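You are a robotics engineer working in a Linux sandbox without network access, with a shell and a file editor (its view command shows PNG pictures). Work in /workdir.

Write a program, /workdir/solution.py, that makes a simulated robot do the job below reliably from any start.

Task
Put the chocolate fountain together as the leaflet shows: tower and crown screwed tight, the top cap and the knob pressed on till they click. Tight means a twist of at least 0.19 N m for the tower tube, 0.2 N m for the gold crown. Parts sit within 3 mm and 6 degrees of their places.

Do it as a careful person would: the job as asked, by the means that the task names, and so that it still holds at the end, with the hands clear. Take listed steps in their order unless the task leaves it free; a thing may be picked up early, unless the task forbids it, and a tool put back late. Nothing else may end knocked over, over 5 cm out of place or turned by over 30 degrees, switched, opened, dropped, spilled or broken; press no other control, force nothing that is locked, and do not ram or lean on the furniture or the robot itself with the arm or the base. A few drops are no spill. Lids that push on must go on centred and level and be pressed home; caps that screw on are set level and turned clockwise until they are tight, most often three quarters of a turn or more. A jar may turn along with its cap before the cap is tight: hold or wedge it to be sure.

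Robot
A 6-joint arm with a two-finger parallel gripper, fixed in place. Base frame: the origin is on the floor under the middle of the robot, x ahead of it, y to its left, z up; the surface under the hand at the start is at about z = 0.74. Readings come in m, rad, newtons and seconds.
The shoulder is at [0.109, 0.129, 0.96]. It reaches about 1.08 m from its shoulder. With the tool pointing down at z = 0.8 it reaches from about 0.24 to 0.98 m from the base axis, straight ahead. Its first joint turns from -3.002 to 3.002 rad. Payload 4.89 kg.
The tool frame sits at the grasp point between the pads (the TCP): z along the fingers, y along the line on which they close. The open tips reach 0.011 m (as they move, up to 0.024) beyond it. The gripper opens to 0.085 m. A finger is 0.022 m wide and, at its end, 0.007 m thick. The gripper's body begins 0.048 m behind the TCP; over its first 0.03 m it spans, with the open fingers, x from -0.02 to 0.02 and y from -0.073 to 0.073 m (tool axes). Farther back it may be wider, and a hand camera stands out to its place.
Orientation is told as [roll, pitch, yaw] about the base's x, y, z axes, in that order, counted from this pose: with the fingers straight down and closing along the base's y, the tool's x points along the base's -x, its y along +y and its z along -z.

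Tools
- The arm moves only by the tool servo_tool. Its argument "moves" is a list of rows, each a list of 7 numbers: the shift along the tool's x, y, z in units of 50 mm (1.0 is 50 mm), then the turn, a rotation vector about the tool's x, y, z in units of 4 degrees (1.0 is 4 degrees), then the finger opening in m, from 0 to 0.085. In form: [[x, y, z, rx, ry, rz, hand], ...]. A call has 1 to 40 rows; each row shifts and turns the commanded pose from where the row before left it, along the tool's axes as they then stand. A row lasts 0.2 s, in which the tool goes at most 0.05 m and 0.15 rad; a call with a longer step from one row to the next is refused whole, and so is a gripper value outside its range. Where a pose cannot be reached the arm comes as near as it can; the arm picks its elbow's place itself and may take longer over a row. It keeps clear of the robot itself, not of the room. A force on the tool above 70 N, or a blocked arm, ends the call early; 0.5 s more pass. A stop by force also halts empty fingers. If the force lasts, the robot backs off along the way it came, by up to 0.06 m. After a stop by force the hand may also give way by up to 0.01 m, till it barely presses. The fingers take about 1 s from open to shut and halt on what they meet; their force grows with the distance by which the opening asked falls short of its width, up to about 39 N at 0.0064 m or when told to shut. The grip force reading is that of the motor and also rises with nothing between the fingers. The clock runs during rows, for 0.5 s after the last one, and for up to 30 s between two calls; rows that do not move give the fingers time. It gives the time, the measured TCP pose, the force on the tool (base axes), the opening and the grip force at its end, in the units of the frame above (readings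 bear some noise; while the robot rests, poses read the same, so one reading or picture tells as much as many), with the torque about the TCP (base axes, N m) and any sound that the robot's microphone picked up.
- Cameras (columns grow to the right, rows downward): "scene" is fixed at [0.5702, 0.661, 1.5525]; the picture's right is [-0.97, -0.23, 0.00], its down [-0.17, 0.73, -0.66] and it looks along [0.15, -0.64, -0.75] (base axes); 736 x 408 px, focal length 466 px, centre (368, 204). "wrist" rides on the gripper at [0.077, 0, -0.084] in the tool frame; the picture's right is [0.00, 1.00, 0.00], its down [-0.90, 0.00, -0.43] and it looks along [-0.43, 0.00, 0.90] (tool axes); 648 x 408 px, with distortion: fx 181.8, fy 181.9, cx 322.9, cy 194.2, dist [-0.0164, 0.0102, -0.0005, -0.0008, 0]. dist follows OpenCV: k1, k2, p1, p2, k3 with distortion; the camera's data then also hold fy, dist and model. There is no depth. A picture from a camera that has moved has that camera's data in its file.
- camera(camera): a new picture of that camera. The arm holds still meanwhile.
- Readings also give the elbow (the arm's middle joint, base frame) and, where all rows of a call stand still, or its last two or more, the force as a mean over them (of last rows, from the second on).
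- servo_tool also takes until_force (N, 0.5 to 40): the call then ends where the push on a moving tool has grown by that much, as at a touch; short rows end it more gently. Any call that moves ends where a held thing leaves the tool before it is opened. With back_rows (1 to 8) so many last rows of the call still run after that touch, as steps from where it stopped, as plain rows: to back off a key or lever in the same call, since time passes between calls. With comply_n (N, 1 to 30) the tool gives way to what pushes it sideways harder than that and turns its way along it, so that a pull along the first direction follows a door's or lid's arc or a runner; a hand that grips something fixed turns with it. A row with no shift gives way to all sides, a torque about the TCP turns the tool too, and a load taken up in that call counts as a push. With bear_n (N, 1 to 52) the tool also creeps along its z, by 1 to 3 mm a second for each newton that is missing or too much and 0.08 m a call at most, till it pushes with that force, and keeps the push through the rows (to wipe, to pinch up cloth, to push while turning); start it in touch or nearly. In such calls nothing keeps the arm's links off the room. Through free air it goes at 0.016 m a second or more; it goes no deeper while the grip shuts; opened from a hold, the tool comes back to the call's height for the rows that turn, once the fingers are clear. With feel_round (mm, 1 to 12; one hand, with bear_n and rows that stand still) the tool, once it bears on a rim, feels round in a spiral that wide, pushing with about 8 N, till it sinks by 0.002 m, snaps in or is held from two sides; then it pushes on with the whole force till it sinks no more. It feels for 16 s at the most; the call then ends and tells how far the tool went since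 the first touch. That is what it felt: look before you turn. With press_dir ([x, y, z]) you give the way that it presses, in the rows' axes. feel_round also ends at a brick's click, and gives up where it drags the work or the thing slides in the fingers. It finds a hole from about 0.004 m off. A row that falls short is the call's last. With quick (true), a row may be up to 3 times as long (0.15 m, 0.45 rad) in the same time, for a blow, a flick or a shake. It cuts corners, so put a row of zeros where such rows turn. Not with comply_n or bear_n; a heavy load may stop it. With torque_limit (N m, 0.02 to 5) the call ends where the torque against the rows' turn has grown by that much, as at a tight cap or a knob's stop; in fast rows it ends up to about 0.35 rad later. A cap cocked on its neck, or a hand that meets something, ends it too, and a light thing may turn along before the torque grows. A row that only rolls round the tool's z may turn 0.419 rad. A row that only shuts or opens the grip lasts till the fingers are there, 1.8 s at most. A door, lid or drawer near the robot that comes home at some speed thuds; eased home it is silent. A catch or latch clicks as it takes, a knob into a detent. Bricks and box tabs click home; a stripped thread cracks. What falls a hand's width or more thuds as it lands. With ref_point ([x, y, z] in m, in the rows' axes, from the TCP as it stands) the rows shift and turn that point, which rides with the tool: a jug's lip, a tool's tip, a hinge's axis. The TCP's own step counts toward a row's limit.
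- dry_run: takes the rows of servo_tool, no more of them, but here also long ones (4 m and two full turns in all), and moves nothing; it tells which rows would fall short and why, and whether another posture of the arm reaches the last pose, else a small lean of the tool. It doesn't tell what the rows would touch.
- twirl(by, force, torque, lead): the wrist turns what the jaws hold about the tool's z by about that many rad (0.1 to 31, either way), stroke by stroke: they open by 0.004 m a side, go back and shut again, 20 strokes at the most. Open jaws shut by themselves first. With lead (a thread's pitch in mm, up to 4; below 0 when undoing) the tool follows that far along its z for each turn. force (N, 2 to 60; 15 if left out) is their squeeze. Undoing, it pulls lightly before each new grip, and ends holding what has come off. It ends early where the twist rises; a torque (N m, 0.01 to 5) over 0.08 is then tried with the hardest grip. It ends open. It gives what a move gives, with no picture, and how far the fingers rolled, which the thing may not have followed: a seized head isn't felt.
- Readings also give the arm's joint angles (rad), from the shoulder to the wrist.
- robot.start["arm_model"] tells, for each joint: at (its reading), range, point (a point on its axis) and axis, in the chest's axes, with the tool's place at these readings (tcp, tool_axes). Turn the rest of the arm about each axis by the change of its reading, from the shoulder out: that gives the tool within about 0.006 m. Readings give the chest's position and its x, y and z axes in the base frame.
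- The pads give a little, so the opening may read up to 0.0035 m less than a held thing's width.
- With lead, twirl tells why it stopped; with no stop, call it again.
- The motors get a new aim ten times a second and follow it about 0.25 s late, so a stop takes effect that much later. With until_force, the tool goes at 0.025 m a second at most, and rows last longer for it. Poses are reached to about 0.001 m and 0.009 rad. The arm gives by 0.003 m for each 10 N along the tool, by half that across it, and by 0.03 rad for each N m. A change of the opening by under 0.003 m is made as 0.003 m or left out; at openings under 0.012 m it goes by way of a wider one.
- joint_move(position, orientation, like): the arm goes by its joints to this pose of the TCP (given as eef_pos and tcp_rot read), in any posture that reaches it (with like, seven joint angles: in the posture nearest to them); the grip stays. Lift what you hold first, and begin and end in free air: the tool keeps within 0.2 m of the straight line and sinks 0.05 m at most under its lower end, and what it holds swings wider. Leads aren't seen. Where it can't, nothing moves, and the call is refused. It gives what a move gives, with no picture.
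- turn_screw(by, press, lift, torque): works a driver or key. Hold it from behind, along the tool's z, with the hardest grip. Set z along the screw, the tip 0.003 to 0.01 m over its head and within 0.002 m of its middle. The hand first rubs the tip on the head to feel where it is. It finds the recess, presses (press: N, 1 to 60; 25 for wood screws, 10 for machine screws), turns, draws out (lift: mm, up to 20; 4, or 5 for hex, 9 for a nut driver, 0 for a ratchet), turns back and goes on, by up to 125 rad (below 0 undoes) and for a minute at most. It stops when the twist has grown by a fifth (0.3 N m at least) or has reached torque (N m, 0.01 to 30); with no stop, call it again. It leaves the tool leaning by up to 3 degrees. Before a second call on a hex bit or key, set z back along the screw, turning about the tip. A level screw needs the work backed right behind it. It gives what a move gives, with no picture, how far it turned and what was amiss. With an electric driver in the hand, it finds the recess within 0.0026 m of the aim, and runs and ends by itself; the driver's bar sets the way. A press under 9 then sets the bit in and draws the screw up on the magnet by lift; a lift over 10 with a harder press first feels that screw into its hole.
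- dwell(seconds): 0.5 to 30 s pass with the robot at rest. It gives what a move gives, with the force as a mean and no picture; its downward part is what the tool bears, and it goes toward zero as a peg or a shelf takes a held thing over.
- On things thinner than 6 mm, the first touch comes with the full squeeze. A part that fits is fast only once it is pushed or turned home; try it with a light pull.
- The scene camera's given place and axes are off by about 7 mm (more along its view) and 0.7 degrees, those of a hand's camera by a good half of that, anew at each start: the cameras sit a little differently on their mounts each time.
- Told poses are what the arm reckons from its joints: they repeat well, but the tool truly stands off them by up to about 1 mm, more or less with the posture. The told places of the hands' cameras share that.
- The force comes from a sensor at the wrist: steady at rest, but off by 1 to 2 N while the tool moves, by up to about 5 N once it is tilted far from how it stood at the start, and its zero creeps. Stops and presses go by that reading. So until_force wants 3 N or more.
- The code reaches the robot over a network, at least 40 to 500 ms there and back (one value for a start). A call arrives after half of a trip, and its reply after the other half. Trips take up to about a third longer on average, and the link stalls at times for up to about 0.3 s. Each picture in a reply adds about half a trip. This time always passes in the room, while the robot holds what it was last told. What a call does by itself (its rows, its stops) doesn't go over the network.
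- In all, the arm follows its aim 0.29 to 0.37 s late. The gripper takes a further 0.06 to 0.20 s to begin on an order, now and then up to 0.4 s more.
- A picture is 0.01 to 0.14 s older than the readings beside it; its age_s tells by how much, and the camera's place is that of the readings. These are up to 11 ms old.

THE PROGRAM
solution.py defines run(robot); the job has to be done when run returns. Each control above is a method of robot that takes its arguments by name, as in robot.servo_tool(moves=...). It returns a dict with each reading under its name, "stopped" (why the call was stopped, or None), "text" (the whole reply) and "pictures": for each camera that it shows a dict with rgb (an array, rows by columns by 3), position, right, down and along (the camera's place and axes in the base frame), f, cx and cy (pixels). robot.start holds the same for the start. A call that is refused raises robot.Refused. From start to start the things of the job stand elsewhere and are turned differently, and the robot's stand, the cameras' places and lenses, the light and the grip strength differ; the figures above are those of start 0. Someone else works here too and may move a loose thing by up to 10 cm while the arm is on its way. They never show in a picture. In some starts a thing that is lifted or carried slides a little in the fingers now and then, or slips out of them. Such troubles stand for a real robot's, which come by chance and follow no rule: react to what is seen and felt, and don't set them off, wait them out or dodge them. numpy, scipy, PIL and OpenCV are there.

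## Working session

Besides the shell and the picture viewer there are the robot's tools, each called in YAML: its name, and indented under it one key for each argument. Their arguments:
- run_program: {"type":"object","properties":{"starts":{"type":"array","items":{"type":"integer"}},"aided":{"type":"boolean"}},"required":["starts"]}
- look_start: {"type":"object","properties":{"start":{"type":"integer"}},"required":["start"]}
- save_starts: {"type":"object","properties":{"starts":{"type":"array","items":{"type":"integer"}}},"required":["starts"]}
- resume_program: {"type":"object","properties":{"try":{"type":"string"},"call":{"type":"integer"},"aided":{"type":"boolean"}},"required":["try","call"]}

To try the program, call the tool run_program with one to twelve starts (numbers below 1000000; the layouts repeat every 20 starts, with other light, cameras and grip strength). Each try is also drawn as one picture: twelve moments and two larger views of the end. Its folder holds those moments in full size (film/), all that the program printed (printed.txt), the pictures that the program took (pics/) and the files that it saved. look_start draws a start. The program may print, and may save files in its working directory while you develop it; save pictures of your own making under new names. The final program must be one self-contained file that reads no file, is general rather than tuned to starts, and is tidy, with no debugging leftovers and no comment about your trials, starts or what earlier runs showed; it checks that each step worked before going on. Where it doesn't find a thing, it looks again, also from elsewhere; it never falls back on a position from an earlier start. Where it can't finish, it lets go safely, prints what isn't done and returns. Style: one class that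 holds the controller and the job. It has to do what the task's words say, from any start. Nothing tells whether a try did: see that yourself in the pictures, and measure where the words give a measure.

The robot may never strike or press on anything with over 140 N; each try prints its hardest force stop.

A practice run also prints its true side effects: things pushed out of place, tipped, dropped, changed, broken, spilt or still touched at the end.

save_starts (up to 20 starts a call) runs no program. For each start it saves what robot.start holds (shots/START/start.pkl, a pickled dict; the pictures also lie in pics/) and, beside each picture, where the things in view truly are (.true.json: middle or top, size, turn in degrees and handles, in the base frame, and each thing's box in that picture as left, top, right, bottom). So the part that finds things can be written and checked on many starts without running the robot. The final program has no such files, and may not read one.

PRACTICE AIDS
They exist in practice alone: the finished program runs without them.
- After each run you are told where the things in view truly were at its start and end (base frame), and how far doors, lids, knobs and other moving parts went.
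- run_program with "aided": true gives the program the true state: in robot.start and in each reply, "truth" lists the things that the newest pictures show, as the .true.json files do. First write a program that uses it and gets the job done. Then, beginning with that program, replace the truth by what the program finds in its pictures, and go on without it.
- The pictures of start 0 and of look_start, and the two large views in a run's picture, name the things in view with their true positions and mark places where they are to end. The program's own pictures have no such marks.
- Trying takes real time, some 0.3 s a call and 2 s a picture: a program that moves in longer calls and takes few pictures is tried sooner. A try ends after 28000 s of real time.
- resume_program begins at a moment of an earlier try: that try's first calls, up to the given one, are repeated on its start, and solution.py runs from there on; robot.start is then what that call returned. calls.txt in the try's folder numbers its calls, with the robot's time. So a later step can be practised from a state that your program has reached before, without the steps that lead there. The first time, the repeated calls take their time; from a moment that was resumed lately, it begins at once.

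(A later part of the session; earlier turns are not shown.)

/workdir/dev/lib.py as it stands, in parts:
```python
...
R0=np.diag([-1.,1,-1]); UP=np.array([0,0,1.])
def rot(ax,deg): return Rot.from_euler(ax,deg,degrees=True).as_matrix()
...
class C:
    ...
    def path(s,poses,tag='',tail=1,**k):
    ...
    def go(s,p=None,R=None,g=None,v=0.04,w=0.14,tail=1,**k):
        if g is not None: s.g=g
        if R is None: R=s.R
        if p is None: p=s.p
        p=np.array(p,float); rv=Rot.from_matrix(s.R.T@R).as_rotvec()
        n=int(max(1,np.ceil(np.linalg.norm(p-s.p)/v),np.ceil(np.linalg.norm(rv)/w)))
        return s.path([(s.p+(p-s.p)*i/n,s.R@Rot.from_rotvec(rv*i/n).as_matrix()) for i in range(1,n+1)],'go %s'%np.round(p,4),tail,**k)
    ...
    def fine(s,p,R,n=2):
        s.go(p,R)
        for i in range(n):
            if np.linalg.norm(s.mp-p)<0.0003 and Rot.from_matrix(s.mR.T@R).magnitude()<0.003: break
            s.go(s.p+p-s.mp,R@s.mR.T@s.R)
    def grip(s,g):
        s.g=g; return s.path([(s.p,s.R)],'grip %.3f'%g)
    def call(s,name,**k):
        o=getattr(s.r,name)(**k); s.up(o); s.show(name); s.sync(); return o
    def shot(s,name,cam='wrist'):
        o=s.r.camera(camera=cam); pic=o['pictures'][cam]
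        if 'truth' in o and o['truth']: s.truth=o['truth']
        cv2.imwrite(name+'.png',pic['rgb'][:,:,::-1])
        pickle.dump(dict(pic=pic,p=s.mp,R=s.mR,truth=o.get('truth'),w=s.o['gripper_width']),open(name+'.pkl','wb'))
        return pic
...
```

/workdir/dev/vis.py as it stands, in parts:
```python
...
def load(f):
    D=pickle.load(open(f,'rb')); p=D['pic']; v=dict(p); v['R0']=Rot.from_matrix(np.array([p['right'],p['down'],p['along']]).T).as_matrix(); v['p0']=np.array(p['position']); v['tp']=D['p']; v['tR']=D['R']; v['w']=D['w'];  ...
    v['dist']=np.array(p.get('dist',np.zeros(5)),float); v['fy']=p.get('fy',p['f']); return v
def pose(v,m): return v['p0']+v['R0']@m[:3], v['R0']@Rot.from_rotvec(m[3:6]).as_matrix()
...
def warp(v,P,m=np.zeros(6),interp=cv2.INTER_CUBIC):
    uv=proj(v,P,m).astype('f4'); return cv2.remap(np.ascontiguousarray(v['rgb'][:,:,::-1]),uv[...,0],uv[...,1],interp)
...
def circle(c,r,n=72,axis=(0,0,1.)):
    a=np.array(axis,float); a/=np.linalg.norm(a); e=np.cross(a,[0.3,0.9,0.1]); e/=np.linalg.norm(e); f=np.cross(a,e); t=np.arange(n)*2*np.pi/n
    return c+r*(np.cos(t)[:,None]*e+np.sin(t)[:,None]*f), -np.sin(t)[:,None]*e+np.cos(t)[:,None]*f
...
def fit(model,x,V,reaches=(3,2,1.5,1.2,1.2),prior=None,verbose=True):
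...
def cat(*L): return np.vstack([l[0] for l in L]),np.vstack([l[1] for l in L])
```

View /tmp/v/a.png

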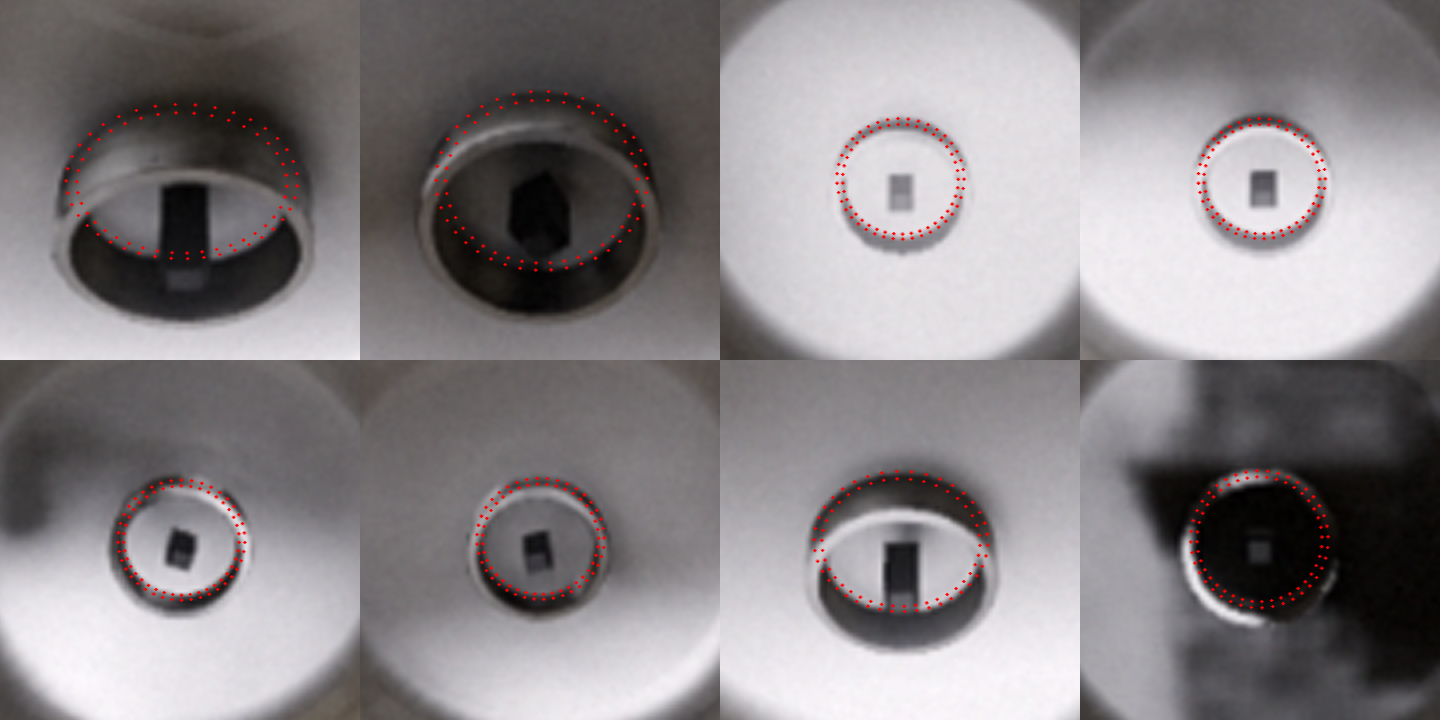

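```bash
cd /workdir; cat > /tmp/c.py <<'E'
import sys; sys.path.insert(0,'dev')
from vis import *
import glob
np.set_printoptions(suppress=True,linewidth=200)
m=np.load('/tmp/m8b.npy'); L=lambda n:load(f'runs/008_start12/{n}.pkl')
V=[L(n) for n in ('boss0','boss1','cal4','cal2','cal3')]
def boss(x,v): return *cat(circle(x[:3],x[3],40),circle(x[:3],x[4],40)),m
y=fit(boss,[0.7729,-0.0868,0.812,0.020,0.017],V,(3,2,1.2,1,1,1))
def side(v,c,z0,z1,half=0.03,res=0.0002,step=5):
    d=np.r_[(c-pose(v,m)[0][:2]),0]; d/=np.linalg.norm(d); e=np.array([d[1],-d[0],0])
    u,z=np.meshgrid(np.arange(-half,half,res),np.arange(z1,z0,-res)); im=warp(v,np.r_[c,0]+u[...,None]*e+z[...,None]*[0,0,1],m)
    im=(255*(im/255.)**0.7).astype('u1')
    for k in range(int(np.ceil(z0*1000/step))*step,int(z1*1000),step):
        Y=int((z1-k/1000)/res); cv2.line(im,(0,Y),(25,Y),(0,0,255)); cv2.line(im,(im.shape[1]//2-3,Y),(im.shape[1]//2+3,Y),(0,0,255)); cv2.putText(im,str(k),(0,Y-2),0,0.35,(0,0,255))
        if k%20==0:
          for a in range(-20,21,5): X=int((half+a/1000)/res); cv2.line(im,(X,Y-3),(X,Y+3),(0,255,0))
    return im
ims=[side(L('boss0'),np.array([0.7729,-0.0868]),0.74,0.94),side(L('aug0'),np.array([0.849,0.093]),0.74,0.94),side(L('aug2'),np.array([0.849,0.093]),0.74,0.94),side(L('tube1'),np.array([0.852,-0.263]),0.74,0.94),side(L('tube2'),np.array([0.852,-0.263]),0.74,0.94)]
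cv2.imwrite('/tmp/v/a.png',np.hstack(ims))
out=[]
for z in (0.768,0.772,0.778,0.782):
  row=[]
  for n in ('pin0','pin1','cal5'):
    x,y=np.meshgrid(np.arange(-0.165,-0.075,0.0003),np.arange(-0.04,0.04,0.0003)); a=np.radians(-2)
    im=warp(L(n),np.stack([0.7729+x*np.cos(a)-y*np.sin(a),-0.0868+y*np.cos(a)+x*np.sin(a),0*x+z],-1),m); im=(255*(im/255.)**0.6).astype('u1')
    for i in range(-160,-75,10):
        for j in range(-30,31,10): cv2.circle(im,(int((i+165)/0.3),int((j+40)/0.3)),1,(0,255,0))
    row.append(im)
  out.append(np.vstack(row))
cv2.imwrite('/tmp/v/b.png',np.hstack(out))
E
python3 /tmp/c.py
```

```text
med 0.179 n 322 / 400 x [772.94 -86.69 814.25  20.85  18.42]
```

View /tmp/v/a.png

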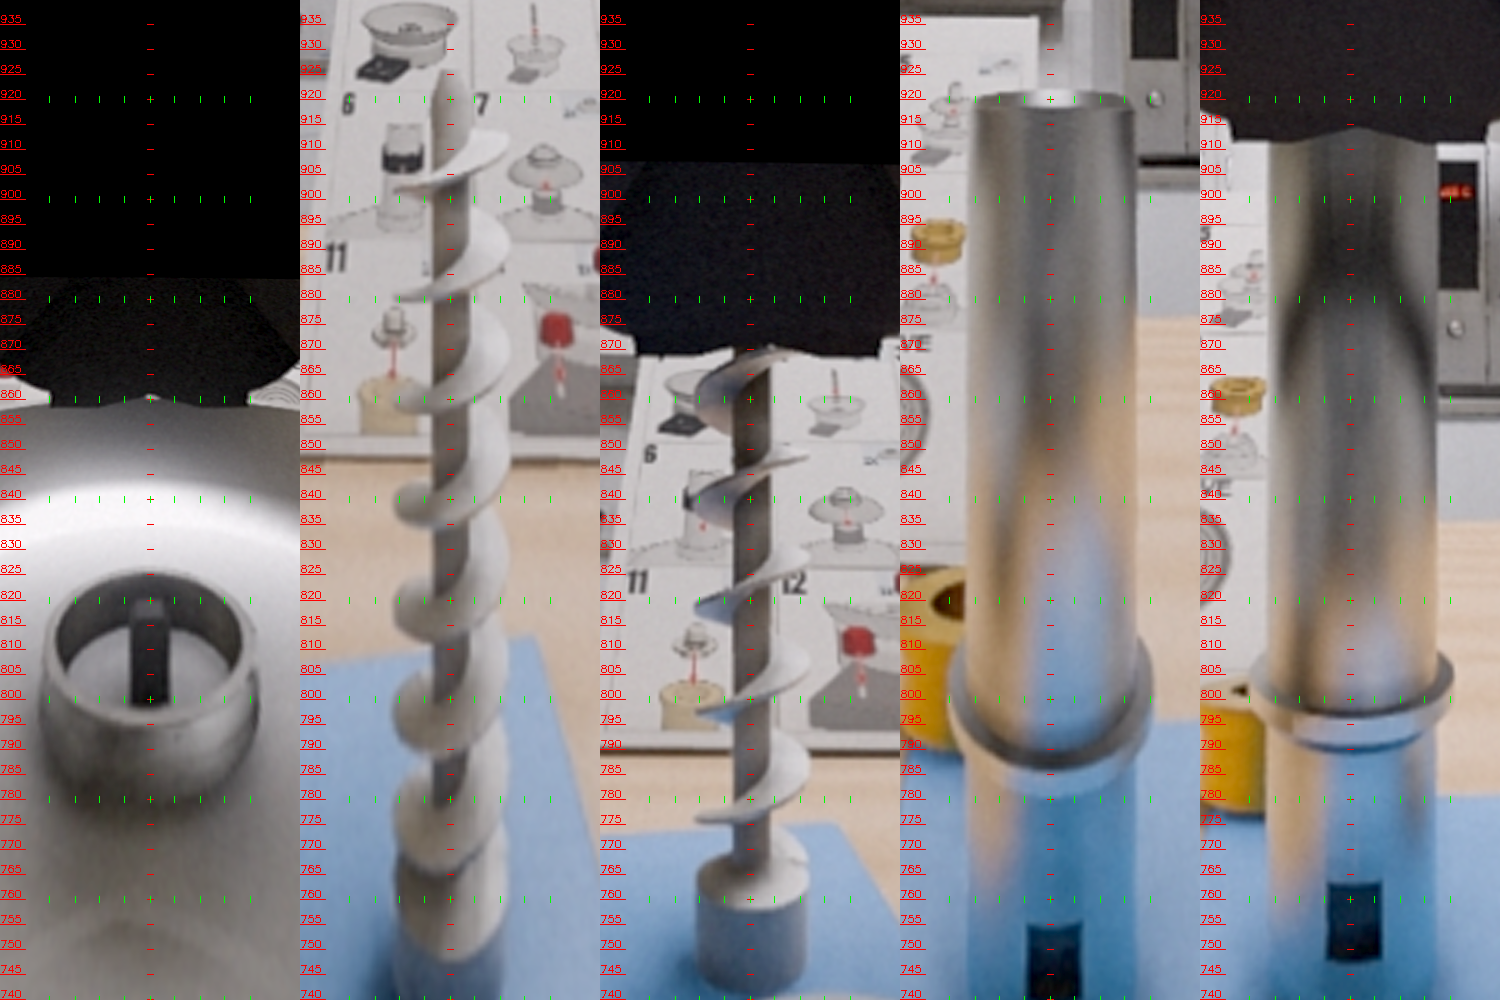

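View /tmp/v/b.png

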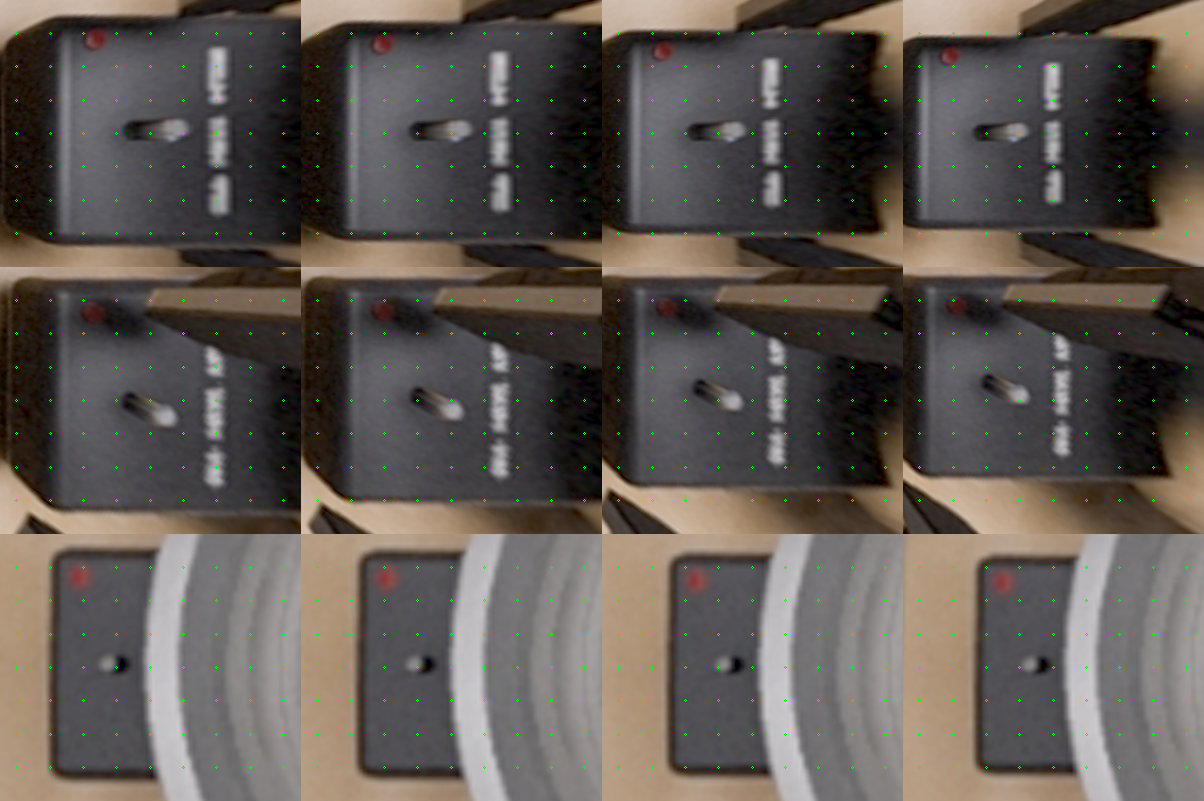

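```bash
cd /workdir; cat > solution.py <<'E'
import sys; sys.path.insert(0,'/workdir/dev')
from lib import *
def run(robot):
    c=C(robot)
    T={t['name']:t for t in c.truth}
    AX=np.array([0.7729,-0.0867,0]); Rb=rot('z',-2)@R0
    A=np.array(T['auger']['centre']);A[2]=0; Ra=rot('z',T['auger']['yaw']+90)@R0
    c.go(A+[0,0,1.0],Ra,g=0.05)
    c.fine(A+[0,0,0.905],Ra); c.shot('a0')
    c.grip(0.0); c.shot('a1')
    c.go(A+[0,0,0.93],v=0.01); c.go(A+[0,0,1.02]); c.shot('a2')
    c.go(AX+[0,0,1.02],Rb); c.fine(AX+[0,0,0.978],Rb); c.shot('a3')
    c.go(c.p-[0,0,0.03],v=0.002,until_force=6); c.shot('a4')
    c.call('dwell',seconds=0.5)
    c.grip(0.05); c.go(AX+[0,0,1.02]); c.shot('a5')
    print(c.T('auger'))
    A=np.array(T['tower tube']['centre']);A[2]=0
    c.go(A+[0,0,1.0],Rb,g=0.06)
    c.fine(A+[0,0,0.905],Rb); c.shot('t0')
    c.grip(0.0); c.shot('t1')
    c.go(A+[0,0,0.93],v=0.01); c.go(A+[0,0,1.0]); c.shot('t2')
    c.go(A+[-0.06,0,1.03]); c.go(AX+[-0.02,-0.08,1.145]); c.fine(AX+[0,0,1.145],Rb); c.shot('t3')
    c.go(AX+[0,0,1.12],v=0.003,until_force=6); c.shot('t4')
    c.go(AX+[0,0,0.98],v=0.005,until_force=6); c.shot('t5')
    c.go(AX+[0,0,0.95],v=0.002,until_force=6); c.shot('t6')
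    c.call('dwell',seconds=0.5)
    print(c.T('tower tube'))
E
```

```text
(no output)
```

run_program:
  starts: [12]
  aided: true

```text
start 12: the program ran to its end; ended at 58 s after 44 calls; force stops 0; side effects: fo tower is still touched; picture: runs/009_start12/film.png
truly, at the start (base frame, m): fountain base middle [0.743, -0.085, 0.789], turned -92.0 degrees; auger middle [0.849, 0.093, 0.837], turned -85.0 degrees; pierced guard ring middle [0.778, 0.088, 0.761], turned -85.0 degrees; large fountain tier middle [0.854, 0.3, 0.762], turned 107.0 degrees; black spacer middle [0.706, 0.121, 0.759], turned 87.0 degrees; middle fountain tier middle [0.838, -0.364, 0.765], turned -91.0 degrees; black spacer middle [0.67, -0.428, 0.755], turned 43.0 degrees; small fountain tier middle [0.708, 0.221, 0.765], turned -47.0 degrees; tower tube middle [0.852, -0.263, 0.834], turned -91.0 degrees; gold crown middle [0.916, -0.242, 0.758], turned -12.0 degrees; white top cap middle [0.731, -0.327, 0.761], turned -91.0 degrees; red knob middle [0.864, -0.452, 0.749], turned -1.0 degrees
truly, at the end (base frame, m): fountain base middle [0.743, -0.085, 0.789], turned -92.0 degrees; auger middle [0.773, -0.086, 0.891], turned -92.0 degrees; pierced guard ring middle [0.778, 0.088, 0.761], turned -85.0 degrees; large fountain tier middle [0.854, 0.3, 0.762], turned 107.0 degrees; black spacer middle [0.706, 0.121, 0.759], turned 87.0 degrees; middle fountain tier middle [0.838, -0.364, 0.765], turned -91.0 degrees; black spacer middle [0.67, -0.428, 0.755], turned 43.0 degrees; small fountain tier middle [0.708, 0.221, 0.765], turned -47.0 degrees; tower tube middle [0.773, -0.086, 0.894], turned -91.0 degrees; gold crown middle [0.916,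 -0.242, 0.758], turned -12.0 degrees; white top cap middle [0.731, -0.327, 0.761], turned -91.0 degrees; red knob middle [0.864, -0.452, 0.749], turned -1.0 degrees; blue peg board middle [0.791, -0.323, 0.752], turned -91.0 degrees; blue tier board middle [0.784, 0.163, 0.751], turned -85.0 degrees; fountain leaflet middle [1.082, -0.053, 0.873], turned -94.0 degrees
.8524, -0.2635, 0.9054] err [ 0.7 -1.  -0.4] [ 4. -0. -0.] F [-0.3, -0.8, -0.6] T [0.12, -0.03, 0.01] w 0.0601 0.1 | []
go [ 0.8513 -0.262   0.9054] t 31.6 p [0.8518, -0.2627, 0.9054] err [ 0.5 -0.7  0. ] [ 6. -0. -0.] F [-0.2, -0.5, 0.0] T [0.08, -0.04, 0.0] w 0.0601 0.0 | []
grip 0.000 t 33.5 p [0.8516, -0.2629, 0.9049] err [ 0.3 -0.9 -0.5] [ 4. -2. -0.] F [-0.5, -0.2, 0.0] T [0.08, -0.07, 0.02] w 0.0328 29.7 | ['mean force: [-0.25, -0.27, -0.26]']
go [ 0.852 -0.263  0.93 ] t 35.3 p [0.8522, -0.2639, 0.9293] err [ 0.2 -0.9 -0.7] [ 2. -2. -0.] F [-0.7, -1.0, -2.2] T [0.16, -0.1, -0.01] w 0.0328 30.2 | []
go [ 0.852 -0.263  1.   ] t 36.6 p [0.8525, -0.2639, 0.9999] err [ 0.5 -0.9 -0.1] [ 2. -2. -0.] F [-0.3, -1.1, -2.0] T [0.16, -0.05, 0.0] w 0.0328 29.8 | []
go [ 0.792 -0.263  1.03 ] t 38.2 p [0.7925, -0.2641, 1.0292] err [ 0.5 -1.1 -0.8] [ 2. -2. -0.] F [-0.8, -0.5, -1.5] T [0.09, -0.11, 0.0] w 0.0328 29.7 | []
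go [ 0.7529 -0.1667  1.145 ] t 39.9 p [0.7528, -0.1672, 1.145] err [-0.1 -0.5  0. ] [ 2. -2. -0.] F [0.0, -1.1, -1.6] T [0.17, -0.01, 0.0] w 0.0328 29.9 | []
go [ 0.7729 -0.0867  1.145 ] t 41.4 p [0.7729, -0.0872, 1.1444] err [ 0.  -0.5 -0.6] [-2. -2. -0.] F [-0.4, -0.6, -1.5] T [0.09, -0.07, 0.01] w 0.0328 30.1 | []
go [ 0.7729 -0.0862  1.1456] t 42.6 p [0.773, -0.0876, 1.1457] err [ 0.1 -1.4  0.1] [ 3. -0. -0.] F [-0.3, -1.0, -1.7] T [0.14, -0.06, 0.0] w 0.0328 29.6 | []
go [ 0.7728 -0.0853  1.1449] t 43.7 p [0.7733, -0.0858, 1.1445] err [ 0.5 -0.5 -0.4] [ 1. -2. -0.] F [-0.3, -0.8, -1.7] T [0.11, -0.05, 0.01] w 0.0328 29.5 | []
go [ 0.7729 -0.0867  1.12  ] t 46.6 p [0.7731, -0.0865, 1.1197] err [ 0.2  0.2 -0.3] [ 1. -2. -0.] F [-0.5, -0.6, -1.8] T [0.1, -0.08, 0.01] w 0.0328 29.6 | []
go [ 0.7729 -0.0867  0.98  ] t 53.6 p [0.7731, -0.0871, 0.98] err [ 0.2 -0.4  0. ] [ 1. -2. -0.] F [-0.3, -0.6, -1.2] T [0.1, -0.05, 0.02] w 0.0328 29.6 | []
go [ 0.7729 -0.0867  0.95  ] t 56.5 p [0.772, -0.0865, 0.9649] err [-0.9  0.2 14.9] [ 1. -0. -0.] F [-4.0, -0.1, -2.5] T [0.11, -0.03, 0.03] w 0.0328 29.9 | ["stopped in row 10: the force on the tool changed by as much as was asked; the commanded pose now lies on the row's line, as far along as the tool got"]
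dwell t 57.8 p [0.7721, -0.0865, 0.9649] err [0.1 0.  0. ] [0. 0. 0.] F [-5.5, 0.3, -2.2] T [0.1, -0.06, 0.01] w 0.0328 29.7 | ['mean force: [-5.3, 0.15, -2.34]']
[{'name': 'tower tube', 'centre': [0.773, -0.086, 0.894], 'size': [0.04, 0.04, 0.172], 'yaw': -91.0, 'tilt': 0, 'foot_top_z': [0.808, 0.98]}]
```

```bash
cd /workdir; d=$(ls -d runs/* | tail -1); cat $d/printed.txt | cut -c1-330; cat > dev/mont.py <<'E'
import cv2,numpy as np,sys,glob
d=sorted(glob.glob('/workdir/runs/*'))[-1] if sys.argv[1]=='-' else glob.glob('/workdir/runs/'+sys.argv[1]+'*')[0]
n=sys.argv[2:]
ims=[cv2.resize(cv2.rotate(cv2.imread(f'{d}/{k}.png')[110:340,224:424],cv2.ROTATE_180),None,fx=1.5,fy=1.5,interpolation=cv2.INTER_CUBIC) for k in n]
for i,k in zip(ims,n): cv2.putText(i,k,(3,14),0,0.5,(0,255,0),1)
c=min(6,len(ims))
while len(ims)%c: ims.append(ims[0]*0)
cv2.imwrite('/tmp/v/a.png',np.vstack([np.hstack(ims[i:i+c]) for i in range(0,len(ims),c)]))
E
python3 dev/mont.py - a0 a1 a3 a4 a5 t0 t1 t2 t3 t4 t5 t6
```

```text
go [0.849 0.093 1.   ] t 3.1 p [0.8484, 0.0933, 0.9996] err [-0.6  0.3 -0.4] [ 3.  0. -0.] F [-0.1, -0.7, 0.0] T [0.1, -0.03, 0.0] w 0.0504 0.0 | []
go [0.849 0.093 0.905] t 4.6 p [0.8486, 0.0924, 0.9046] err [-0.4 -0.6 -0.4] [-3. -0. -1.] F [0.0, -1.0, -0.5] T [0.14, -0.01, 0.02] w 0.0504 0.2 | []
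go [0.8494 0.0936 0.9054] t 5.8 p [0.8495, 0.093, 0.9047] err [ 0.1 -0.6 -0.7] [-6. -3. -3.] F [0.1, -0.8, -0.2] T [0.12, 0.01, 0.01] w 0.0504 0.0 | []
go [0.8489 0.0936 0.9057] t 6.9 p [0.8486, 0.093, 0.9051] err [-0.3 -0.6 -0.6] [-1. -0. -5.] F [0.1, -0.6, -0.4] T [0.1, 0.02, 0.0] w 0.0504 0.0 | []
grip 0.000 t 8.9 p [0.8486, 0.093, 0.905] err [-0.3 -0.6 -0.7] [-1.  2. -5.] F [0.1, -0.6, -0.7] T [0.11, 0.0, 0.01] w 0.0237 30.0 | ['mean force: [0.02, -0.61, -0.39]']
go [0.849 0.093 0.93 ] t 10.6 p [0.8489, 0.0922, 0.9296] err [-0.1 -0.8 -0.4] [-1.  2. -5.] F [-0.3, -0.6, -1.1] T [0.1, -0.04, 0.0] w 0.0237 30.2 | []
go [0.849 0.093 1.02 ] t 12.2 p [0.8487, 0.0922, 1.0196] err [-0.3 -0.8 -0.4] [-1.  2. -5.] F [-0.4, -0.9, -1.1] T [0.14, -0.06, 0.0] w 0.0237 29.8 | []
go [ 0.7729 -0.0867  1.02  ] t 14.3 p [0.7723, -0.0873, 1.0199] err [-0.6 -0.6 -0.1] [-0. -2. -0.] F [-0.4, -0.4, -0.6] T [0.05, -0.05, 0.01] w 0.0237 30.2 | []
go [ 0.7729 -0.0867  0.978 ] t 15.6 p [0.7725, -0.0871, 0.978] err [-0.4 -0.4  0. ] [-0. -2. -0.] F [-0.4, -0.8, -0.7] T [0.12, -0.06, 0.01] w 0.0237 29.3 | []
go [ 0.7733 -0.0863  0.978 ] t 16.8 p [0.7726, -0.0871, 0.9779] err [-0.7 -0.8 -0.1] [-0. -4. -0.] F [-0.5, -0.9, -0.9] T [0.15, -0.08, 0.0] w 0.0237 30.1 | []
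go [ 0.7736 -0.0859  0.9781] t 17.9 p [0.7737, -0.0867, 0.978] err [ 0.1 -0.8 -0.1] [-5.  1. -0.] F [-0.2, -0.4, -0.7] T [0.07, -0.03, 0.01] w 0.0237 29.9 | []
go [ 0.7736 -0.0859  0.9481] t 21.4 p [0.7728, -0.0859, 0.9592] err [-0.8 -0.  11.1] [-2.  1. -0.] F [-0.9, -0.4, 0.1] T [0.19, -0.07, 0.02] w 0.0237 29.5 | ["stopped in row 13: the force on the tool changed by as much as was asked; the commanded pose now lies on the row's line, as far along as the tool got"]
dwell t 22.8 p [0.7727, -0.0859, 0.9592] err [-0.1  0.   0. ] [-1.  0.  0.] F [-0.7, -0.7, -0.1] T [0.21, -0.06, 0.02] w 0.0237 30.3 | ['mean force: [-0.57, -0.59, -0.08]']
grip 0.050 t 24.3 p [0.7727, -0.0859, 0.9592] err [0. 0. 0.] [0. 0. 0.] F [-0.5, -1.1, -0.3] T [0.16, -0.06, 0.02] w 0.0501 0.0 | ['mean force: [-0.43, -0.89, -0.24]']
go [ 0.7729 -0.0867  1.02  ] t 25.6 p [0.7728, -0.0868, 1.0203] err [-0.1 -0.1  0.3] [0. 0. 0.] F [-0.1, -0.5, -1.3] T [0.09, -0.01, 0.0] w 0.0501 0.0 | []
[{'name': 'auger', 'centre': [0.773, -0.086, 0.891], 'size': [0.024, 0.024, 0.178], 'yaw': -92.0, 'tilt': 0, 'foot_top_z': [0.802, 0.98]}]
go [ 0.852 -0.263  1.   ] t 27.8 p [0.8521, -0.2639, 0.9993] err [ 0.1 -0.9 -0.7] [ 4. -0. -0.] F [0.1, -0.1, -0.2] T [0.03, 0.02, 0.0] w 0.0601 0.0 | []
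go [ 0.852 -0.263  0.905] t 29.3 p [0.8523, -0.2635, 0.9042] err [ 0.3 -0.5 -0.8] [ 2. -0. -0.] F [-0.2, -0.4, 0.0] T [0.06, -0.04, 0.01] w 0.0601 0.1 | []
go [ 0.8517 -0.2625  0.9058] t 30.5 p [0.8524, -0.2635, 0.9054] err [ 0.7 -1.  -0.4] [ 4. -0. -0.] F [-0.3, -0.8, -0.6] T [0.12, -0.03, 0.01] w 0.0601 0.1 | []
go [ 0.8513 -0.262   0.9054] t 31.6 p [0.8518, -0.2627, 0.9054] err [ 0.5 -0.7  0. ] [ 6. -0. -0.] F [-0.2, -0.5, 0.0] T [0.08, -0.04, 0.0] w 0.0601 0.0 | []
grip 0.000 t 33.5 p [0.8516, -0.2629, 0.9049] err [ 0.3 -0.9 -0.5] [ 4. -2. -0.] F [-0.5, -0.2, 0.0] T [0.08, -0.07, 0.02] w 0.0328 29.7 | ['mean force: [-0.25, -0.27, -0.26]']
go [ 0.852 -0.263  0.93 ] t 35.3 p [0.8522, -0.2639, 0.9293] err [ 0.2 -0.9 -0.7] [ 2. -2. -0.] F [-0.7, -1.0, -2.2] T [0.16, -0.1, -0.01] w 0.0328 30.2 | []
go [ 0.852 -0.263  1.   ] t 36.6 p [0.8525, -0.2639, 0.9999] err [ 0.5 -0.9 -0.1] [ 2. -2. -0.] F [-0.3, -1.1, -2.0] T [0.16, -0.05, 0.0] w 0.0328 29.8 | []
go [ 0.792 -0.263  1.03 ] t 38.2 p [0.7925, -0.2641, 1.0292] err [ 0.5 -1.1 -0.8] [ 2. -2. -0.] F [-0.8, -0.5, -1.5] T [0.09, -0.11, 0.0] w 0.0328 29.7 | []
go [ 0.7529 -0.1667  1.145 ] t 39.9 p [0.7528, -0.1672, 1.145] err [-0.1 -0.5  0. ] [ 2. -2. -0.] F [0.0, -1.1, -1.6] T [0.17, -0.01, 0.0] w 0.0328 29.9 | []
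go [ 0.7729 -0.0867  1.145 ] t 41.4 p [0.7729, -0.0872, 1.1444] err [ 0.  -0.5 -0.6] [-2. -2. -0.] F [-0.4, -0.6, -1.5] T [0.09, -0.07, 0.01] w 0.0328 30.1 | []
go [ 0.7729 -0.0862  1.1456] t 42.6 p [0.773, -0.0876, 1.1457] err [ 0.1 -1.4  0.1] [ 3. -0. -0.] F [-0.3, -1.0, -1.7] T [0.14, -0.06, 0.0] w 0.0328 29.6 | []
go [ 0.7728 -0.0853  1.1449] t 43.7 p [0.7733, -0.0858, 1.1445] err [ 0.5 -0.5 -0.4] [ 1. -2. -0.] F [-0.3, -0.8, -1.7] T [0.11, -0.05, 0.01] w 0.0328 29.5 | []
go [ 0.7729 -0.0867  1.12  ] t 46.6 p [0.7731, -0.0865, 1.1197] err [ 0.2  0.2 -0.3] [ 1. -2. -0.] F [-0.5, -0.6, -1.8] T [0.1, -0.08, 0.01] w 0.0328 29.6 | []
go [ 0.7729 -0.0867  0.98  ] t 53.6 p [0.7731, -0.0871, 0.98] err [ 0.2 -0.4  0. ] [ 1. -2. -0.] F [-0.3, -0.6, -1.2] T [0.1, -0.05, 0.02] w 0.0328 29.6 | []
go [ 0.7729 -0.0867  0.95  ] t 56.5 p [0.772, -0.0865, 0.9649] err [-0.9  0.2 14.9] [ 1. -0. -0.] F [-4.0, -0.1, -2.5] T [0.11, -0.03, 0.03] w 0.0328 29.9 | ["stopped in row 10: the force on the tool changed by as much as was asked; the commanded pose now lies on the row's line, as far along as the tool got"]
dwell t 57.8 p [0.7721, -0.0865, 0.9649] err [0.1 0.  0. ] [0. 0. 0.] F [-5.5, 0.3, -2.2] T [0.1, -0.06, 0.01] w 0.0328 29.7 | ['mean force: [-5.3, 0.15, -2.34]']
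[{'name': 'tower tube', 'centre': [0.773, -0.086, 0.894], 'size': [0.04, 0.04, 0.172], 'yaw': -91.0, 'tilt': 0, 'foot_top_z': [0.808, 0.98]}]
```

View /tmp/v/a.png

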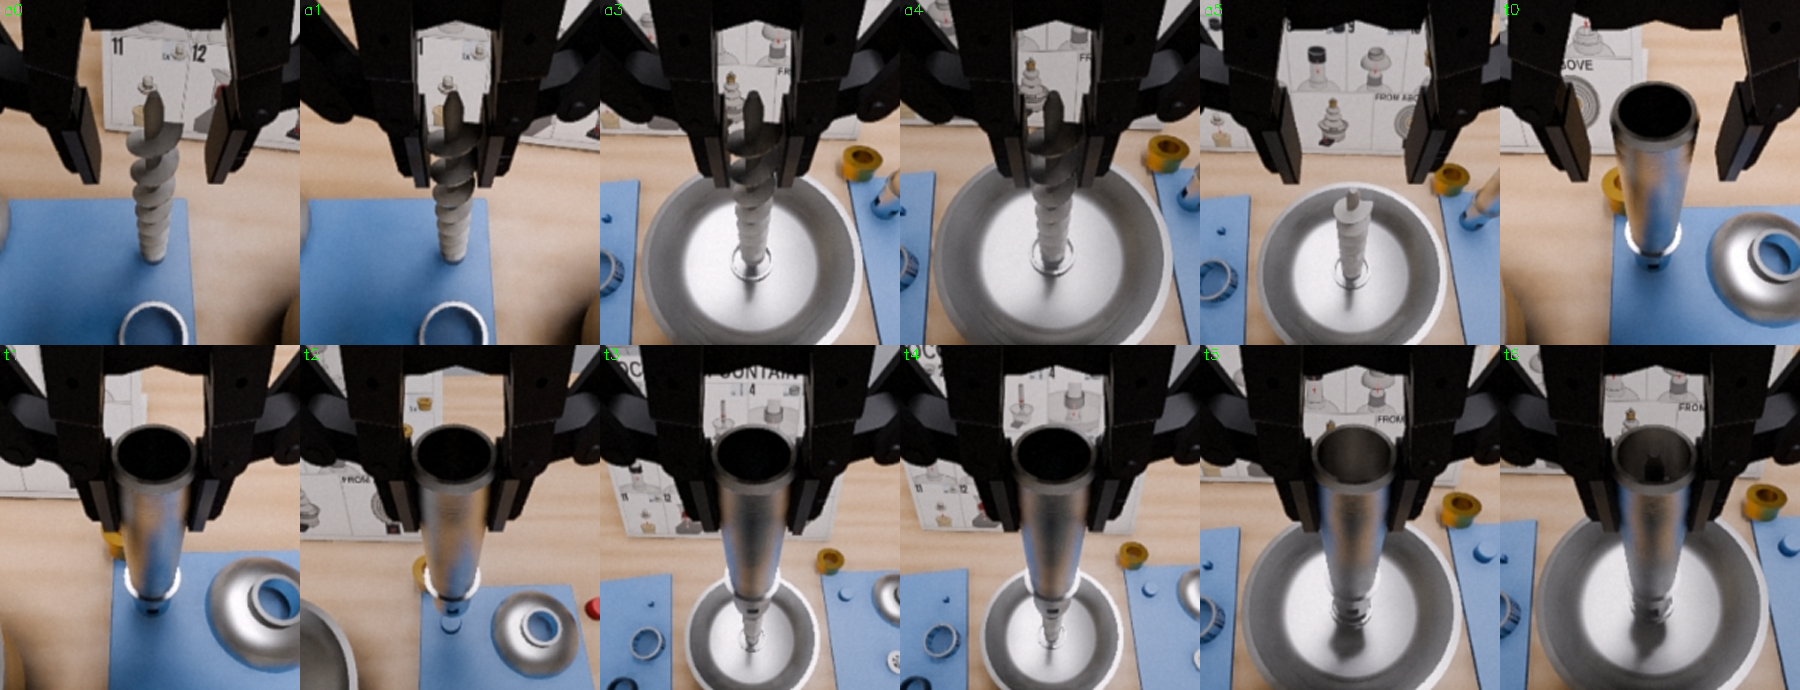

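```bash
cd /workdir; cat > solution.py <<'E'
import sys; sys.path.insert(0,'/workdir/dev')
from lib import *
def run(robot):
    c=C(robot); c.g=0.0
    for k in range(8):
        o=c.path([(c.p,c.R@rot('z',10*i)) for i in range(1,3)],'turn',tail=2,torque_limit=0.3); 
        if o['stopped']: break
    c.shot('x'); print(c.T('tower tube'),c.T('fountain base'))
    for k in range(3):
        o=c.call('twirl',by=3.0,force=30,torque=0.3,lead=3.0)
        c.shot('x%d'%k); print(c.T('tower tube'),c.T('fountain base'),c.T('auger'))
E
```

```text
(no output)
```

resume_program:
  try: "runs/009_start12"
  call: 44
  aided: true

```text
start 12: the program ran to its end; ended at 147 s after 15 calls; force stops 0; side effects: none; picture: runs/010_start12/film.png
truly, at the start (base frame, m): fountain base middle [0.743, -0.085, 0.789], turned -92.0 degrees; auger middle [0.849, 0.093, 0.837], turned -85.0 degrees; pierced guard ring middle [0.778, 0.088, 0.761], turned -85.0 degrees; large fountain tier middle [0.854, 0.3, 0.762], turned 107.0 degrees; black spacer middle [0.706, 0.121, 0.759], turned 87.0 degrees; middle fountain tier middle [0.838, -0.364, 0.765], turned -91.0 degrees; black spacer middle [0.67, -0.428, 0.755], turned 43.0 degrees; small fountain tier middle [0.708, 0.221, 0.765], turned -47.0 degrees; tower tube middle [0.852, -0.263, 0.834], turned -91.0 degrees; gold crown middle [0.916, -0.242, 0.758], turned -12.0 degrees; white top cap middle [0.731, -0.327, 0.761], turned -91.0 degrees; red knob middle [0.864, -0.452, 0.749], turned -1.0 degrees
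truly, at the end (base frame, m): fountain base middle [0.743, -0.085, 0.789], turned -92.0 degrees; auger middle [0.773, -0.086, 0.891], turned -92.0 degrees; pierced guard ring middle [0.778, 0.088, 0.761], turned -85.0 degrees; large fountain tier middle [0.854, 0.3, 0.762], turned 107.0 degrees; black spacer middle [0.706, 0.121, 0.759], turned 87.0 degrees; middle fountain tier middle [0.838, -0.364, 0.765], turned -91.0 degrees; black spacer middle [0.67, -0.428, 0.755], turned 43.0 degrees; small fountain tier middle [0.708, 0.221, 0.765], turned -47.0 degrees; tower tube middle [0.773, -0.086, 0.889], turned -47.0 degrees; gold crown middle [0.916, -0.242, 0.758], turned -12.0 degrees; white top cap middle [0.731, -0.327, 0.761], turned -91.0 degrees; red knob middle [0.864, -0.452, 0.749], turned -1.0 degrees; blue peg board middle [0.791, -0.323, 0.752], turned -91.0 degrees; blue tier board middle [0.784, 0.163, 0.751], turned -85.0 degrees; fountain leaflet middle [1.082, -0.053, 0.873], turned -94.0 degrees
0.  -1.2] [4. 1. 2.] F [-3.3, 1.9, -4.4] T [0.0, -0.19, 0.05] w 0.0328 30.2 | ['mean force: [-2.81, 1.92, -4.69]']
turn t 70.1 p [0.7727, -0.0865, 0.9639] err [ 0.6 -0.1 -1. ] [4. 1. 2.] F [-2.9, 1.7, -4.8] T [0.01, -0.13, 0.06] w 0.0328 29.5 | ['mean force: [-2.73, 1.67, -5.04]']
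[{'name': 'tower tube', 'centre': [0.773, -0.086, 0.893], 'size': [0.04, 0.04, 0.172], 'yaw': 109.0, 'tilt': 0, 'foot_top_z': [0.807, 0.979]}] [{'name': 'fountain base', 'centre': [0.743, -0.085, 0.789], 'size': [0.185, 0.245, 0.098], 'yaw': -92.0, 'tilt': 0, 'foot_top_z': [0.74, 0.838]}]
twirl t 95.5 p [0.7732, -0.0862, 0.9627] err [ 1.1  0.2 -2.2] [  2.   0. 142.] F [-0.3, -0.1, -0.5] T [0.01, -0.04, 0.01] w 0.0504 0.1 | ['mean force: [-0.24, -0.38, -0.62]', 'fingers rolled: 3.002', 'strokes: 3']
[{'name': 'tower tube', 'centre': [0.773, -0.086, 0.891], 'size': [0.04, 0.04, 0.172], 'yaw': -63.0, 'tilt': 0, 'foot_top_z': [0.805, 0.977]}] [{'name': 'fountain base', 'centre': [0.743, -0.085, 0.789], 'size': [0.185, 0.245, 0.098], 'yaw': -92.0, 'tilt': 0, 'foot_top_z': [0.74, 0.838]}] [{'name': 'auger', 'centre': [0.773, -0.086, 0.891], 'size': [0.024, 0.024, 0.178], 'yaw': -92.0, 'tilt': 0, 'foot_top_z': [0.802, 0.98]}]
twirl t 120.7 p [0.7723, -0.0866, 0.9617] err [-0.9 -0.4 -1. ] [ -3.  -2. 141.] F [-0.7, -0.5, -0.5] T [0.08, -0.1, 0.02] w 0.0504 0.0 | ['mean force: [-0.67, -0.44, -0.42]', 'fingers rolled: 3.002', 'strokes: 3']
[{'name': 'tower tube', 'centre': [0.773, -0.086, 0.89], 'size': [0.04, 0.04, 0.172], 'yaw': 125.0, 'tilt': 0, 'foot_top_z': [0.804, 0.976]}] [{'name': 'fountain base', 'centre': [0.743, -0.085, 0.789], 'size': [0.185, 0.245, 0.098], 'yaw': -92.0, 'tilt': 0, 'foot_top_z': [0.74, 0.838]}] [{'name': 'auger', 'centre': [0.773, -0.086, 0.891], 'size': [0.024, 0.024, 0.178], 'yaw': -92.0, 'tilt': 0, 'foot_top_z': [0.802, 0.98]}]
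twirl t 147.1 p [0.7729, -0.0862, 0.9605] err [ 0.6  0.4 -1.2] [ -3.  -1. 140.] F [-0.1, -0.3, -0.3] T [0.04, -0.01, 0.0] w 0.0504 0.1 | ['mean force: [-0.14, -0.36, -0.27]', 'fingers rolled: 3.002', 'strokes: 3']
[{'name': 'tower tube', 'centre': [0.773, -0.086, 0.889], 'size': [0.04, 0.04, 0.172], 'yaw': -47.0, 'tilt': 0, 'foot_top_z': [0.803, 0.975]}] [{'name': 'fountain base', 'centre': [0.743, -0.085, 0.789], 'size': [0.185, 0.245, 0.098], 'yaw': -92.0, 'tilt': 0, 'foot_top_z': [0.74, 0.838]}] [{'name': 'auger', 'centre': [0.773, -0.086, 0.891], 'size': [0.024, 0.024, 0.178], 'yaw': -92.0, 'tilt': 0, 'foot_top_z': [0.802, 0.98]}]
```

```bash
cd /workdir; d=$(ls -d runs/* | tail -1); cat $d/printed.txt | cut -c1-530
```

```text
turn t 59.4 p [0.7721, -0.0862, 0.9647] err [ 0.   0.2 -0.2] [2. 2. 2.] F [-2.3, 2.3, -2.1] T [0.18, 0.07, 0.06] w 0.0328 30.1 | ['mean force: [-2.7, 1.52, -2.25]']
turn t 60.9 p [0.7722, -0.0861, 0.9646] err [ 0.1  0.3 -0.3] [3. 2. 3.] F [-2.8, 2.3, -3.0] T [0.0, -0.11, 0.06] w 0.0328 29.6 | ['mean force: [-2.78, 1.91, -2.97]']
turn t 62.4 p [0.7724, -0.086, 0.9644] err [ 0.3  0.4 -0.5] [3. 3. 5.] F [-2.7, 1.9, -2.9] T [0.06, -0.09, 0.05] w 0.0328 29.7 | ['mean force: [-2.52, 1.54, -3.08]']
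turn t 63.9 p [0.7725, -0.0862, 0.9641] err [ 0.4  0.2 -0.8] [2. 2. 3.] F [-2.8, 2.1, -2.5] T [0.04, -0.09, 0.05] w 0.0328 30.2 | ['mean force: [-2.72, 1.67, -2.91]']
turn t 65.5 p [0.7727, -0.0862, 0.964] err [ 0.6  0.2 -0.9] [2. 2. 2.] F [-2.8, 1.9, -3.7] T [0.03, -0.1, 0.05] w 0.0328 29.9 | ['mean force: [-2.69, 1.67, -3.18]']
turn t 67.0 p [0.7728, -0.0863, 0.9638] err [ 0.7  0.1 -1.1] [3. 2. 3.] F [-2.8, 1.7, -4.4] T [0.04, -0.16, 0.06] w 0.0328 30.0 | ['mean force: [-2.74, 1.75, -4.47]']
turn t 68.5 p [0.773, -0.0864, 0.9637] err [ 0.9  0.  -1.2] [4. 1. 2.] F [-3.3, 1.9, -4.4] T [0.0, -0.19, 0.05] w 0.0328 30.2 | ['mean force: [-2.81, 1.92, -4.69]']
turn t 70.1 p [0.7727, -0.0865, 0.9639] err [ 0.6 -0.1 -1. ] [4. 1. 2.] F [-2.9, 1.7, -4.8] T [0.01, -0.13, 0.06] w 0.0328 29.5 | ['mean force: [-2.73, 1.67, -5.04]']
[{'name': 'tower tube', 'centre': [0.773, -0.086, 0.893], 'size': [0.04, 0.04, 0.172], 'yaw': 109.0, 'tilt': 0, 'foot_top_z': [0.807, 0.979]}] [{'name': 'fountain base', 'centre': [0.743, -0.085, 0.789], 'size': [0.185, 0.245, 0.098], 'yaw': -92.0, 'tilt': 0, 'foot_top_z': [0.74, 0.838]}]
twirl t 95.5 p [0.7732, -0.0862, 0.9627] err [ 1.1  0.2 -2.2] [  2.   0. 142.] F [-0.3, -0.1, -0.5] T [0.01, -0.04, 0.01] w 0.0504 0.1 | ['mean force: [-0.24, -0.38, -0.62]', 'fingers rolled: 3.002', 'strokes: 3']
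[{'name': 'tower tube', 'centre': [0.773, -0.086, 0.891], 'size': [0.04, 0.04, 0.172], 'yaw': -63.0, 'tilt': 0, 'foot_top_z': [0.805, 0.977]}] [{'name': 'fountain base', 'centre': [0.743, -0.085, 0.789], 'size': [0.185, 0.245, 0.098], 'yaw': -92.0, 'tilt': 0, 'foot_top_z': [0.74, 0.838]}] [{'name': 'auger', 'centre': [0.773, -0.086, 0.891], 'size': [0.024, 0.024, 0.178], 'yaw': -92.0, 'tilt': 0, 'foot_top_z': [0.802, 0.98]}]
twirl t 120.7 p [0.7723, -0.0866, 0.9617] err [-0.9 -0.4 -1. ] [ -3.  -2. 141.] F [-0.7, -0.5, -0.5] T [0.08, -0.1, 0.02] w 0.0504 0.0 | ['mean force: [-0.67, -0.44, -0.42]', 'fingers rolled: 3.002', 'strokes: 3']
[{'name': 'tower tube', 'centre': [0.773, -0.086, 0.89], 'size': [0.04, 0.04, 0.172], 'yaw': 125.0, 'tilt': 0, 'foot_top_z': [0.804, 0.976]}] [{'name': 'fountain base', 'centre': [0.743, -0.085, 0.789], 'size': [0.185, 0.245, 0.098], 'yaw': -92.0, 'tilt': 0, 'foot_top_z': [0.74, 0.838]}] [{'name': 'auger', 'centre': [0.773, -0.086, 0.891], 'size': [0.024, 0.024, 0.178], 'yaw': -92.0, 'tilt': 0, 'foot_top_z': [0.802, 0.98]}]
twirl t 147.1 p [0.7729, -0.0862, 0.9605] err [ 0.6  0.4 -1.2] [ -3.  -1. 140.] F [-0.1, -0.3, -0.3] T [0.04, -0.01, 0.0] w 0.0504 0.1 | ['mean force: [-0.14, -0.36, -0.27]', 'fingers rolled: 3.002', 'strokes: 3']
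[{'name': 'tower tube', 'centre': [0.773, -0.086, 0.889], 'size': [0.04, 0.04, 0.172], 'yaw': -47.0, 'tilt': 0, 'foot_top_z': [0.803, 0.975]}] [{'name': 'fountain base', 'centre': [0.743, -0.085, 0.789], 'size': [0.185, 0.245, 0.098], 'yaw': -92.0, 'tilt': 0, 'foot_top_z': [0.74, 0.838]}] [{'name': 'auger', 'centre': [0.773, -0.086, 0.891], 'size': [0.024, 0.024, 0.178], 'yaw': -92.0, 'tilt': 0, 'foot_top_z': [0.802, 0.98]}]
```

```bash
cd /workdir; cat runs/010_start12/calls.txt | tail -3; cat > solution.py <<'E'
import sys; sys.path.insert(0,'/workdir/dev')
from lib import *
def run(robot):
    c=C(robot); c.go(R=rot('z',40)@R0); c.grip(0.0)
    for k in range(30):
        o=c.path([(c.p-[0,0,0.003*6/360],c.R@rot('z',6))],'turn',tail=0); 
        if abs(o['torque'][2])>0.3: break
    c.call('dwell',seconds=0.5)
    c.shot('x'); print(c.T('tower tube'),c.T('fountain base'))
    for k in range(5):
        o=c.path([(c.p,c.R@rot('z',2))],'turn',tail=0); 
        if abs(o['torque'][2])>0.5: break
    c.shot('x'); print(c.T('tower tube'),c.T('fountain base'))
    c.grip(0.06); c.go(c.p+[0,0,0.05])
E
```

```text
57 120.8 s camera
58 147.1 s twirl
59 147.3 s camera
```

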